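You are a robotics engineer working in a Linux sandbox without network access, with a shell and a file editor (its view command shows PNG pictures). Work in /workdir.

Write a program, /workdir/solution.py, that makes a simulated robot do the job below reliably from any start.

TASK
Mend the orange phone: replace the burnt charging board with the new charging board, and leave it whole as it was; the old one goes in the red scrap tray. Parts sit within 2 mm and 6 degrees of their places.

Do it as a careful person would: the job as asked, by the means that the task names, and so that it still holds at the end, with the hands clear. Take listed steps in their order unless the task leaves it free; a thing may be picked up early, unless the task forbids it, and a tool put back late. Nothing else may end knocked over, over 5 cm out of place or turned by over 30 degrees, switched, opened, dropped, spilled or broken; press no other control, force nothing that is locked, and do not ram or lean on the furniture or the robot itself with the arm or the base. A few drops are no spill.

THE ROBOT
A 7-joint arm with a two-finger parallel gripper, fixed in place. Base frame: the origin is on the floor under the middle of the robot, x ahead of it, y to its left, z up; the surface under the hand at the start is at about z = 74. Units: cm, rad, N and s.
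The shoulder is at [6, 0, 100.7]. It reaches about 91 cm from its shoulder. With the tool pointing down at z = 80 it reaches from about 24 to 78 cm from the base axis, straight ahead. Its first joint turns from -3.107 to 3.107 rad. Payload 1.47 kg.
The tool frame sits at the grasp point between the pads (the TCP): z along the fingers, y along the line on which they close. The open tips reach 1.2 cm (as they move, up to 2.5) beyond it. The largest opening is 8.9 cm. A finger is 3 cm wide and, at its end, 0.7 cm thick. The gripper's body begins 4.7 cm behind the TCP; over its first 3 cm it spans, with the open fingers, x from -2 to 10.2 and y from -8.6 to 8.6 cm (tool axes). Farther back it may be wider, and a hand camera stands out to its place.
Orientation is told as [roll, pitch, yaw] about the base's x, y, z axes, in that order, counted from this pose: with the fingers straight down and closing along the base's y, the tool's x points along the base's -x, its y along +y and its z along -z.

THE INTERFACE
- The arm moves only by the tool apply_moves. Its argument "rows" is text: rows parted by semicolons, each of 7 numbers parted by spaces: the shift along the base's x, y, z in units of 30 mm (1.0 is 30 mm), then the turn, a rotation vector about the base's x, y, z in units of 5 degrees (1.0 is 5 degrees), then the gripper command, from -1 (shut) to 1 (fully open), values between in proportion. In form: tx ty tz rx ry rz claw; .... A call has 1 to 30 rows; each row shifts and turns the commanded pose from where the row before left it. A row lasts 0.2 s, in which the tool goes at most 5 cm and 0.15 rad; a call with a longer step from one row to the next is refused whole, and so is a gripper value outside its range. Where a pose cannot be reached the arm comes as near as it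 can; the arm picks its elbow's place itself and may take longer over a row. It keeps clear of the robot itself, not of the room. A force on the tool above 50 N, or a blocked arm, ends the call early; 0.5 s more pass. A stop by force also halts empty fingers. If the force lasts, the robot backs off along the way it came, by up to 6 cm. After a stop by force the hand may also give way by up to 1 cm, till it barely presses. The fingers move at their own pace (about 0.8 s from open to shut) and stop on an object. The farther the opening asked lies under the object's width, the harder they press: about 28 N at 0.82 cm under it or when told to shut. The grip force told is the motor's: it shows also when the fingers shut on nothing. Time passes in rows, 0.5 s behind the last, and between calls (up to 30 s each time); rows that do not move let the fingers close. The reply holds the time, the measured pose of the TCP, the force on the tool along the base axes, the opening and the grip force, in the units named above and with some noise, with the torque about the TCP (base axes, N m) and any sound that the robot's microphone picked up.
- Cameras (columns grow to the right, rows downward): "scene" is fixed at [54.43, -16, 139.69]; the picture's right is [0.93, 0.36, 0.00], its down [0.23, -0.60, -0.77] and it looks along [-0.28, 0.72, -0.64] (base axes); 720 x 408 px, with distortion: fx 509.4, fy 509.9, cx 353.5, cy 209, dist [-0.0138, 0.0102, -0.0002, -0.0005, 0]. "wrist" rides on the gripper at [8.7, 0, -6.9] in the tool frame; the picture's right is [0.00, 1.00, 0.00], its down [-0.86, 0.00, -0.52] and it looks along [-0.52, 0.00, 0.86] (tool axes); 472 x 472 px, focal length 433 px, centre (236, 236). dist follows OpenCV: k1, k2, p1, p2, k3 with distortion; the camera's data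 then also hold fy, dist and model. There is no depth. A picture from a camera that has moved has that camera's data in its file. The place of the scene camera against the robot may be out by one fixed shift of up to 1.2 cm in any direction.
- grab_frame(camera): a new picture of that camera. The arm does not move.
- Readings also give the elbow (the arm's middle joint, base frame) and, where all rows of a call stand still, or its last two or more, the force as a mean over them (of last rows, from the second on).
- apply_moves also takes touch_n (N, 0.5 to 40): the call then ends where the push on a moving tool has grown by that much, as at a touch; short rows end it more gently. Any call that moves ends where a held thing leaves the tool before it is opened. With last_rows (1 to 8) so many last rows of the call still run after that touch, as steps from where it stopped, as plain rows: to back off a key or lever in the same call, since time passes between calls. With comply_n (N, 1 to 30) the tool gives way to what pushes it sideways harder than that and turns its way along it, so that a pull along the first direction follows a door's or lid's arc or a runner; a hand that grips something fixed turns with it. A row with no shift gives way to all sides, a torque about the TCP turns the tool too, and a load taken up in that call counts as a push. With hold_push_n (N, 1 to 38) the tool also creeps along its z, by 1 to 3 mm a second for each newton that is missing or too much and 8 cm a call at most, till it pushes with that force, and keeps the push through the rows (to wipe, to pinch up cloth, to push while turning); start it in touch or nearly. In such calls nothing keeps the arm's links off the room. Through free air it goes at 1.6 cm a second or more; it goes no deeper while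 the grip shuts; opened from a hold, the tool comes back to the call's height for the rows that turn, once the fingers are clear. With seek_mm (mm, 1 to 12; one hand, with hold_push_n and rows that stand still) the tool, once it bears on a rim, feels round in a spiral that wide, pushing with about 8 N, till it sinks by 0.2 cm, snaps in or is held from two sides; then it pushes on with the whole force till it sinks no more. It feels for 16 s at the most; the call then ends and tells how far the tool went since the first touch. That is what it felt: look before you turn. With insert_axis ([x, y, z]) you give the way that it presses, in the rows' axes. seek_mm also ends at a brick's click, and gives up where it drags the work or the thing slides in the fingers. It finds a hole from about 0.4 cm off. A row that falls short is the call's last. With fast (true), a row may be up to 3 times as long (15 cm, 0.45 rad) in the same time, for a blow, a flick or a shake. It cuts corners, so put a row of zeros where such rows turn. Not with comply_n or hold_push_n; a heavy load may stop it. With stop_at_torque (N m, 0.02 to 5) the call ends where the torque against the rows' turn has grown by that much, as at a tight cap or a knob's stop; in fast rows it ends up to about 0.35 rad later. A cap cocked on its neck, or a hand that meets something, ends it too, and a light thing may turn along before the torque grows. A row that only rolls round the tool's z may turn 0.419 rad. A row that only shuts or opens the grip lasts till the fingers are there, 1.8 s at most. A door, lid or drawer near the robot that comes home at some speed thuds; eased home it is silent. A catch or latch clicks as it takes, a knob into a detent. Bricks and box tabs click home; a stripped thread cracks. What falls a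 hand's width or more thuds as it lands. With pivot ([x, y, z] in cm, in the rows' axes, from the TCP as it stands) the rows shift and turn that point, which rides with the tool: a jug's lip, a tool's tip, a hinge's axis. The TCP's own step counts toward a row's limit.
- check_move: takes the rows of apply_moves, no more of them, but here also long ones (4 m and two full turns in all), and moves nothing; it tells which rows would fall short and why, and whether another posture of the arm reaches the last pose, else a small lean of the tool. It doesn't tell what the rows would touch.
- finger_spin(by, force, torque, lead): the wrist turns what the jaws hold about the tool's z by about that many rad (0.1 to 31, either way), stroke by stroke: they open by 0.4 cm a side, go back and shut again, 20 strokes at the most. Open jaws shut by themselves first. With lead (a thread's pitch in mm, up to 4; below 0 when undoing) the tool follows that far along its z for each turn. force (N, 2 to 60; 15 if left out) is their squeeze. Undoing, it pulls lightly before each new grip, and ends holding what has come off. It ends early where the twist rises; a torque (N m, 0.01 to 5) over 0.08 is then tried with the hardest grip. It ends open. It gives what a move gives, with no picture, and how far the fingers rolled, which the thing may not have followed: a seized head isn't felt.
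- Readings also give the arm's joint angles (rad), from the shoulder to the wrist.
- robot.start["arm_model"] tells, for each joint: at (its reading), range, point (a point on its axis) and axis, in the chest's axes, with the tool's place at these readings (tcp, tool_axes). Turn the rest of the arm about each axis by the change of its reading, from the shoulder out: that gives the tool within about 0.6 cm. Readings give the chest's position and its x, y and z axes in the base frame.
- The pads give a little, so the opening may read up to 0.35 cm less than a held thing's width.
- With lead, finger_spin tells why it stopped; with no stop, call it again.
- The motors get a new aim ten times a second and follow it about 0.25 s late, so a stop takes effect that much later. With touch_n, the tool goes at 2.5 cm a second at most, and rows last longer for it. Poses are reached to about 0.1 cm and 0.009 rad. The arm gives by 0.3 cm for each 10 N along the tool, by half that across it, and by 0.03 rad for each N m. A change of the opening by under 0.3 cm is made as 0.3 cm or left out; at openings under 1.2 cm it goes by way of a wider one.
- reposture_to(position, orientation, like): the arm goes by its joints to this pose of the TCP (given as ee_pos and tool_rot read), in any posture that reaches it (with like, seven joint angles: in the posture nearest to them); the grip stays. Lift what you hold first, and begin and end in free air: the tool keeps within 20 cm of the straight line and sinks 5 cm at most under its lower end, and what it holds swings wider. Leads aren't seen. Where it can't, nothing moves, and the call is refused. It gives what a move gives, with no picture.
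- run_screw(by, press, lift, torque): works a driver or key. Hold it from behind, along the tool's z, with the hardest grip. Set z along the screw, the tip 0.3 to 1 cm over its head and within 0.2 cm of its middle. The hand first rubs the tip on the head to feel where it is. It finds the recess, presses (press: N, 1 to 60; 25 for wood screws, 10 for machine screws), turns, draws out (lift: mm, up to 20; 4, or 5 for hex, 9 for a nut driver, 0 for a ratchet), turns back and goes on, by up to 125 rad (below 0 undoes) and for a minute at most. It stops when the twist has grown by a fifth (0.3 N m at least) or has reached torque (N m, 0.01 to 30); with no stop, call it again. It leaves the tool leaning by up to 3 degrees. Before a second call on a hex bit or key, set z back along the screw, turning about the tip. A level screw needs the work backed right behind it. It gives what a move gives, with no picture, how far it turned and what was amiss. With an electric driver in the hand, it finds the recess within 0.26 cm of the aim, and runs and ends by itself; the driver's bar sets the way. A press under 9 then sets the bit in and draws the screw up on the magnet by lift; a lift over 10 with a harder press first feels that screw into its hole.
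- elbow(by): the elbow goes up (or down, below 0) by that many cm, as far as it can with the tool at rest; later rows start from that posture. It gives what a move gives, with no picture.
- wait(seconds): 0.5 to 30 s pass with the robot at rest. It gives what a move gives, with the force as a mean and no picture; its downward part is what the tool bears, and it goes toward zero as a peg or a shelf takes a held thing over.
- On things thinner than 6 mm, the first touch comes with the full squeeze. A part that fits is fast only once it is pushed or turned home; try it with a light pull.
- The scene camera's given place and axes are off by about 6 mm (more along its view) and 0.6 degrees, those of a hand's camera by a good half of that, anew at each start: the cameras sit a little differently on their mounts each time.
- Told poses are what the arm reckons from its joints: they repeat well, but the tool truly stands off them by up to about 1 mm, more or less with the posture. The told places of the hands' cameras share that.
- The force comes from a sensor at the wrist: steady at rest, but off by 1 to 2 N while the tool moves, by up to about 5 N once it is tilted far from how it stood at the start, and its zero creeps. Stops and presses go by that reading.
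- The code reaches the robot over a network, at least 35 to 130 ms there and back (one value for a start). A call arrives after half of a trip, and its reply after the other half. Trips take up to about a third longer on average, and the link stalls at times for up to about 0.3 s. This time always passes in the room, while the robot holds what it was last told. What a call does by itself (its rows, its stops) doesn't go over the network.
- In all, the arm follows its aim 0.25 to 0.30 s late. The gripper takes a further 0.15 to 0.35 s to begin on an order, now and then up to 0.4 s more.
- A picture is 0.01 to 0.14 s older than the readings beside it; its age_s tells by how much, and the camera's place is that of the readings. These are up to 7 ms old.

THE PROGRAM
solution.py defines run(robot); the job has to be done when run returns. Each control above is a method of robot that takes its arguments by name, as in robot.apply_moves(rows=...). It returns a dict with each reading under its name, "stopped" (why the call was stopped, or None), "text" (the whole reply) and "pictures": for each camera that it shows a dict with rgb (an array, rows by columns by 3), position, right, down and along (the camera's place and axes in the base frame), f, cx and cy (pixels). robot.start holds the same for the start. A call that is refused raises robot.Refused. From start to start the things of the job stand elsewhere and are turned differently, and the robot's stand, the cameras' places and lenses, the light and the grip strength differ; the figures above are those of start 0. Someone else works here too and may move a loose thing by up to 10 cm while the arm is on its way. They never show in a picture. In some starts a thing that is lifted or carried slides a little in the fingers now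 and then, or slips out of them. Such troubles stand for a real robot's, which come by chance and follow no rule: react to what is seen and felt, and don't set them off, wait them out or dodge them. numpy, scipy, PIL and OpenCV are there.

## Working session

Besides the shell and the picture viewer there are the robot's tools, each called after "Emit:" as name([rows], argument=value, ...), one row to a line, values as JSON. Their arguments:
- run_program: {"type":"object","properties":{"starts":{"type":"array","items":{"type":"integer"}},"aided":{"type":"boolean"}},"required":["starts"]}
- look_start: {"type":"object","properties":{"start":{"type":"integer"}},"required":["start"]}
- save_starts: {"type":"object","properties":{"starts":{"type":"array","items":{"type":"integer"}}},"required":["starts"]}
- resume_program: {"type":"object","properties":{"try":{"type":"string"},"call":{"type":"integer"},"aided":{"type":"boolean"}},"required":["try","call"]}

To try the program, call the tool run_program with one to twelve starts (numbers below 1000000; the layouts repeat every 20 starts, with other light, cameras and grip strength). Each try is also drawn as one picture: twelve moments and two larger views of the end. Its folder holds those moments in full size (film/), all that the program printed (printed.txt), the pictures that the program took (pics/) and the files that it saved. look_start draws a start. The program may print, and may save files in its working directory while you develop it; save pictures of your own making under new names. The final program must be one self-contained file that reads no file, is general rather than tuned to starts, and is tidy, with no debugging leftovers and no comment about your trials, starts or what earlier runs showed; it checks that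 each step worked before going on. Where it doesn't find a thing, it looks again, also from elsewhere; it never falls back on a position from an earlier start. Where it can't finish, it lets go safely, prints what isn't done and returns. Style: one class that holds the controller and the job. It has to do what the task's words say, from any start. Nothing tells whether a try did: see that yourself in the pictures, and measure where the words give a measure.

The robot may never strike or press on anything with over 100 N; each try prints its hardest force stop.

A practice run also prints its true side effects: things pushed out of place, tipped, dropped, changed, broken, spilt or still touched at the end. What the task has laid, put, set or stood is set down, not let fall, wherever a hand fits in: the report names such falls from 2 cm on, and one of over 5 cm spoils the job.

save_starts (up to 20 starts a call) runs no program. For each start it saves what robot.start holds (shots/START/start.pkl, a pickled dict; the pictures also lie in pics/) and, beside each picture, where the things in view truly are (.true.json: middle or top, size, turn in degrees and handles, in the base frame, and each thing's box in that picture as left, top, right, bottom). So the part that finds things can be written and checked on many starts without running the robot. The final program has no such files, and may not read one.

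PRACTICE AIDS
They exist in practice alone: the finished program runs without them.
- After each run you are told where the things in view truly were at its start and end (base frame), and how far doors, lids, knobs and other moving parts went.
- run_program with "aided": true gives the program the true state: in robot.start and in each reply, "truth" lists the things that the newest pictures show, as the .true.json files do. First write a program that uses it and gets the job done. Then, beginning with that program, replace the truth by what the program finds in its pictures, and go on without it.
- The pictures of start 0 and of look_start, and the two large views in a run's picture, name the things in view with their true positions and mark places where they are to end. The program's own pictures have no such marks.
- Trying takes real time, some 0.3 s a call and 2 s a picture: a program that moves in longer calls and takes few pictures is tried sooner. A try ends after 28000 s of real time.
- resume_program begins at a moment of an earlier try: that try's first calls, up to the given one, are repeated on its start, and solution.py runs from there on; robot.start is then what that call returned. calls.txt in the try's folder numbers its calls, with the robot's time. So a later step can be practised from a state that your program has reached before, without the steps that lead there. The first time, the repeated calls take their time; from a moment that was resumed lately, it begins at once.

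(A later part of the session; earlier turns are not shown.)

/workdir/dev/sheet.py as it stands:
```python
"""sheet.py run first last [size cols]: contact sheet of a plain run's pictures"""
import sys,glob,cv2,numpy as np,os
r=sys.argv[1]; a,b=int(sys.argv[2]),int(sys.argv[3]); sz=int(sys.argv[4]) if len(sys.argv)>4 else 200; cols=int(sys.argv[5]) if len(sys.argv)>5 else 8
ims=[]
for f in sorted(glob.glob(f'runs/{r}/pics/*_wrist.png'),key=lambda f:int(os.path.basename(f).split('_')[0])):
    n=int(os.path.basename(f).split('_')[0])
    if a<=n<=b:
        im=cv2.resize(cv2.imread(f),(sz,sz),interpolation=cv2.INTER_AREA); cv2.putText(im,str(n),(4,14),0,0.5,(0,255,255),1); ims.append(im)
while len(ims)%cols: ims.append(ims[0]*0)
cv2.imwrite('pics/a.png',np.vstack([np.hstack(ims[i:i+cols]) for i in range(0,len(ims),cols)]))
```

View /workdir/pics/in1.png

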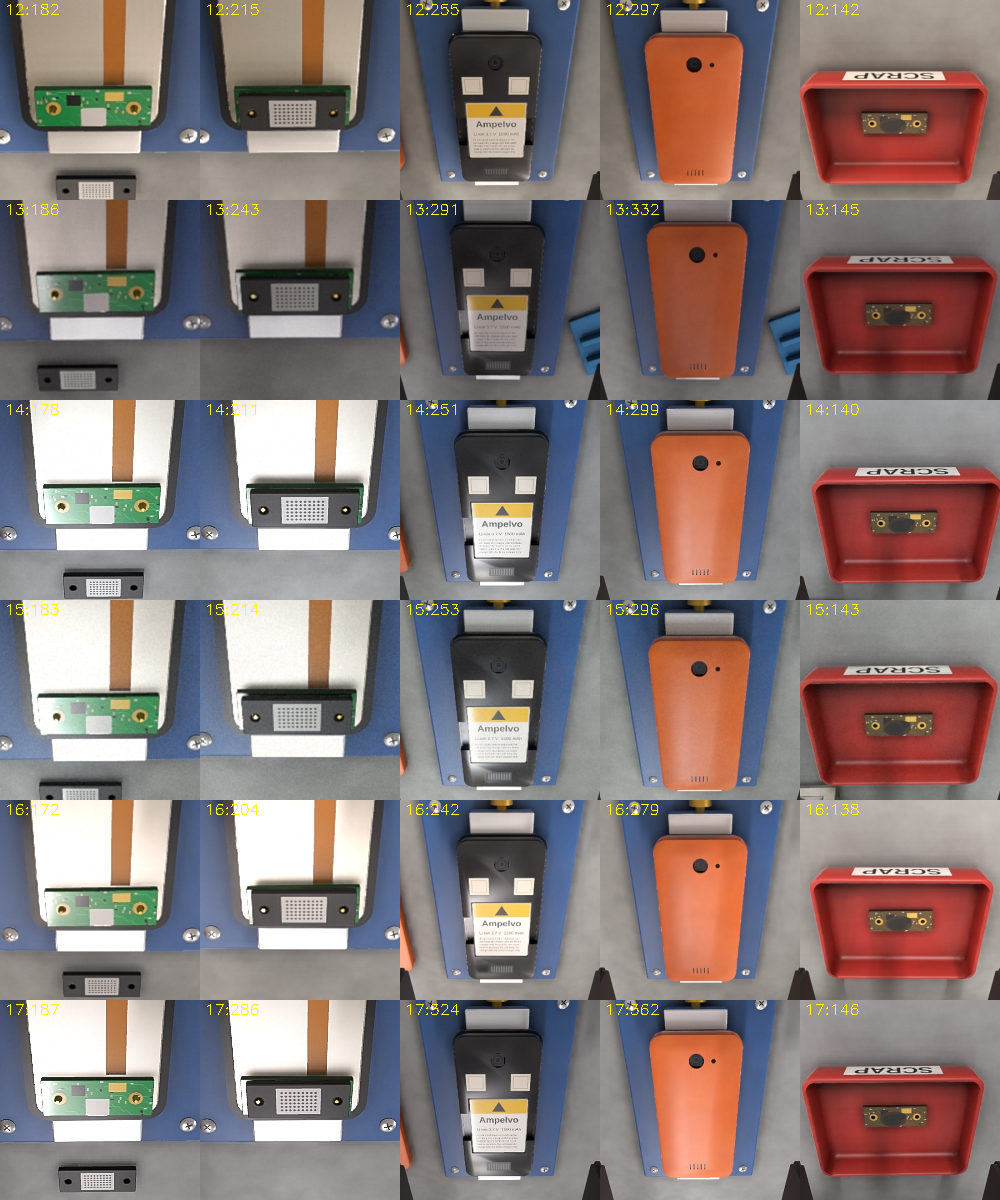

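View /workdir/pics/in2.png

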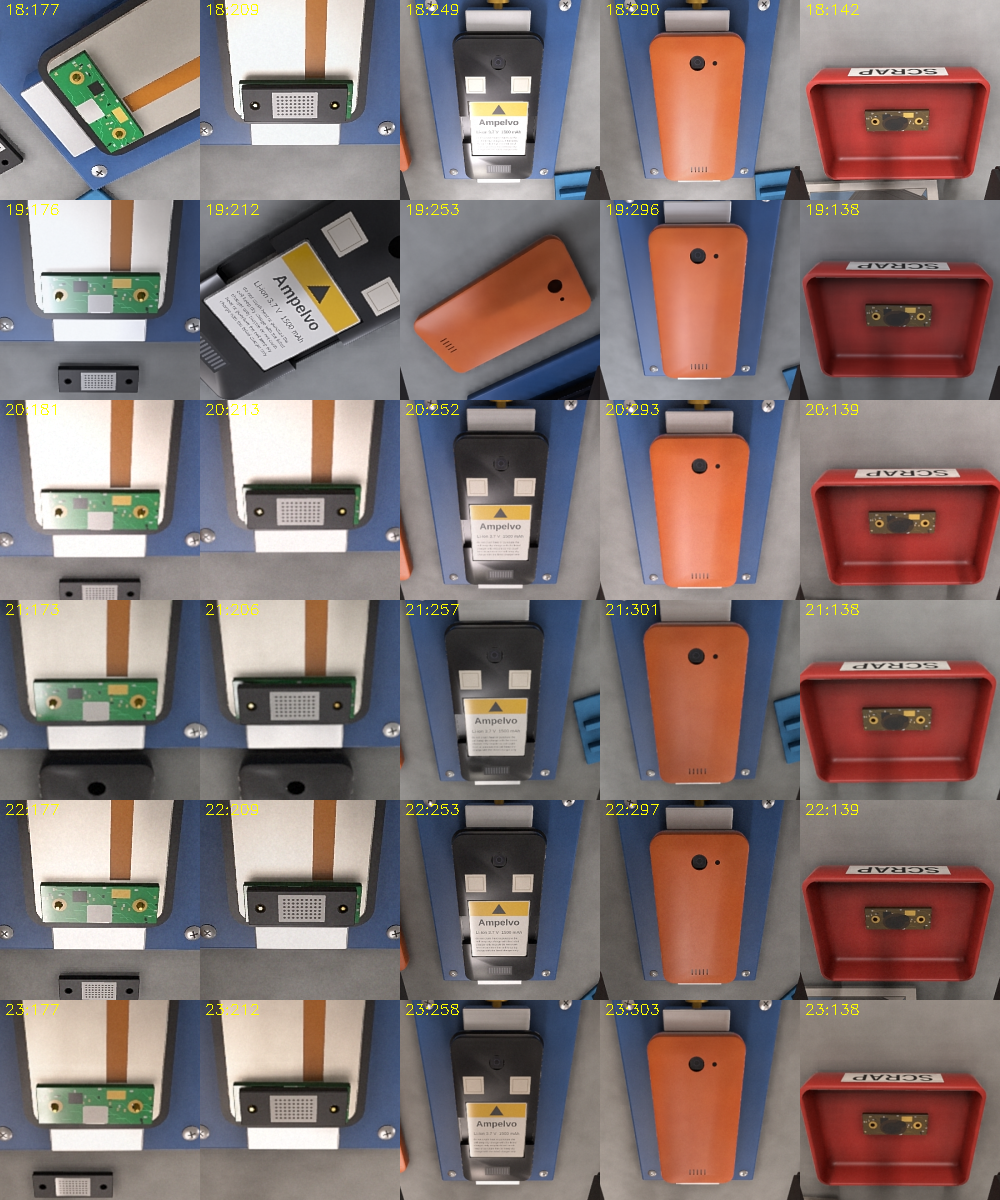

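```bash
cd /workdir && python3 dev/sheet.py 047_start600019 160 500 200 8 && cp pics/a.png pics/s19.png && python3 dev/sheet.py 047_start600018 0 500 140 11 && cp pics/a.png pics/s18.png; grep -nE "open\(|pickle|truth|import |TODO|debug|imwrite" solution.py
```

```text
9:from collections import namedtuple
10:from contextlib import suppress
12:import cv2
13:import numpy as np
14:from scipy.spatial.transform import Rotation
```

View /workdir/pics/s19.png

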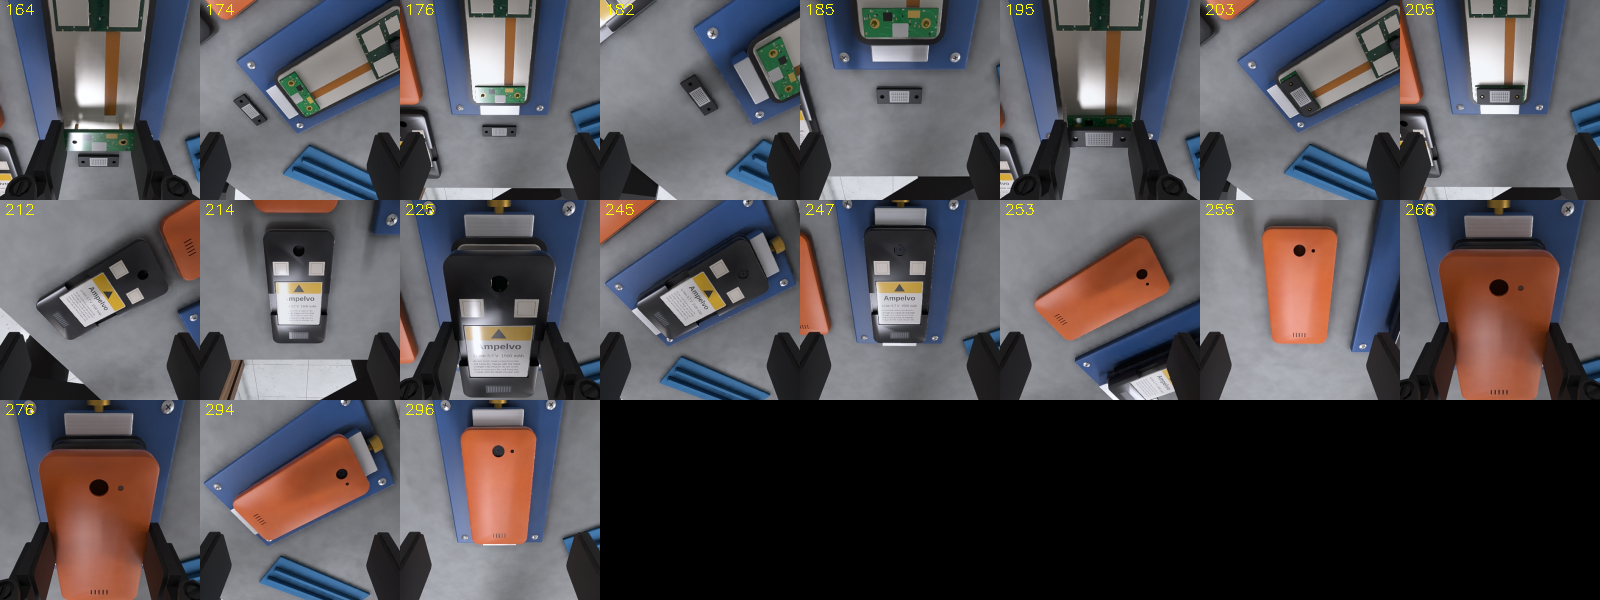

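View /workdir/pics/s18.png

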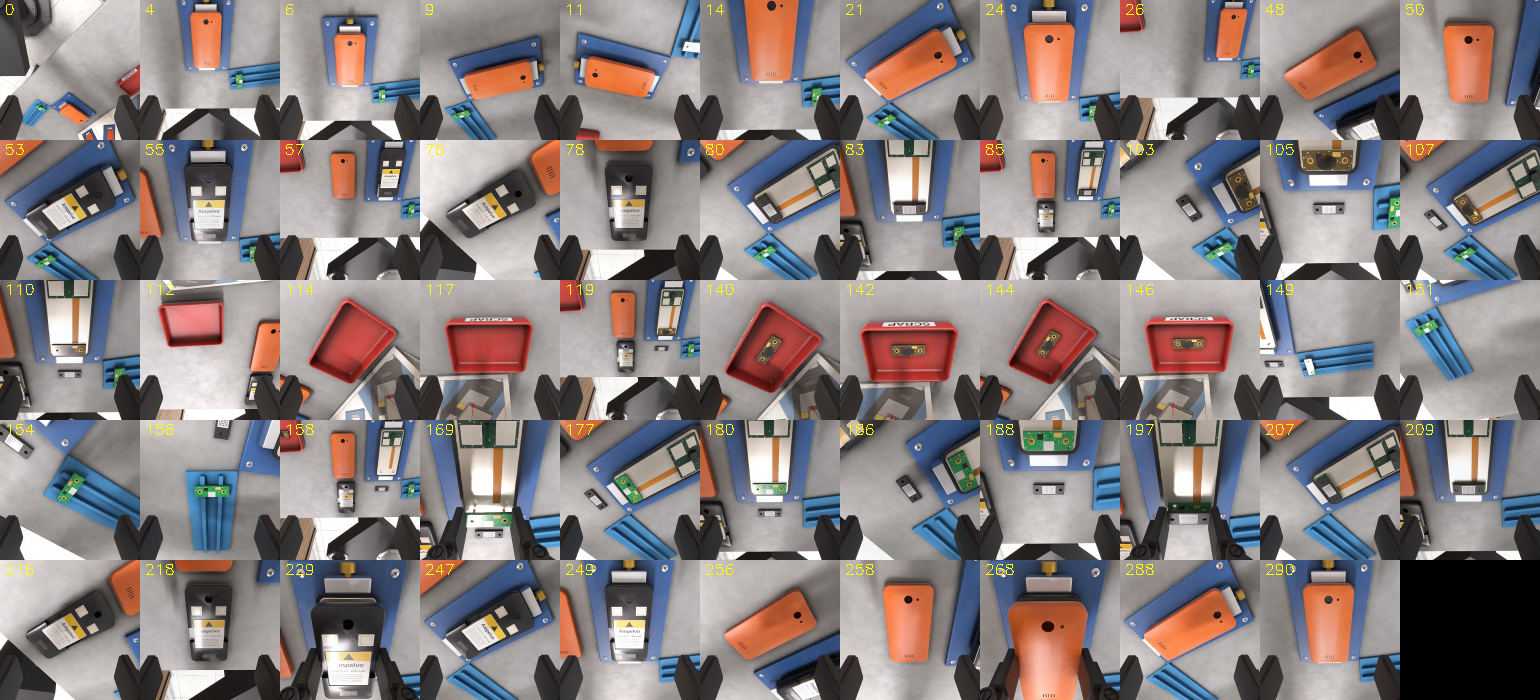

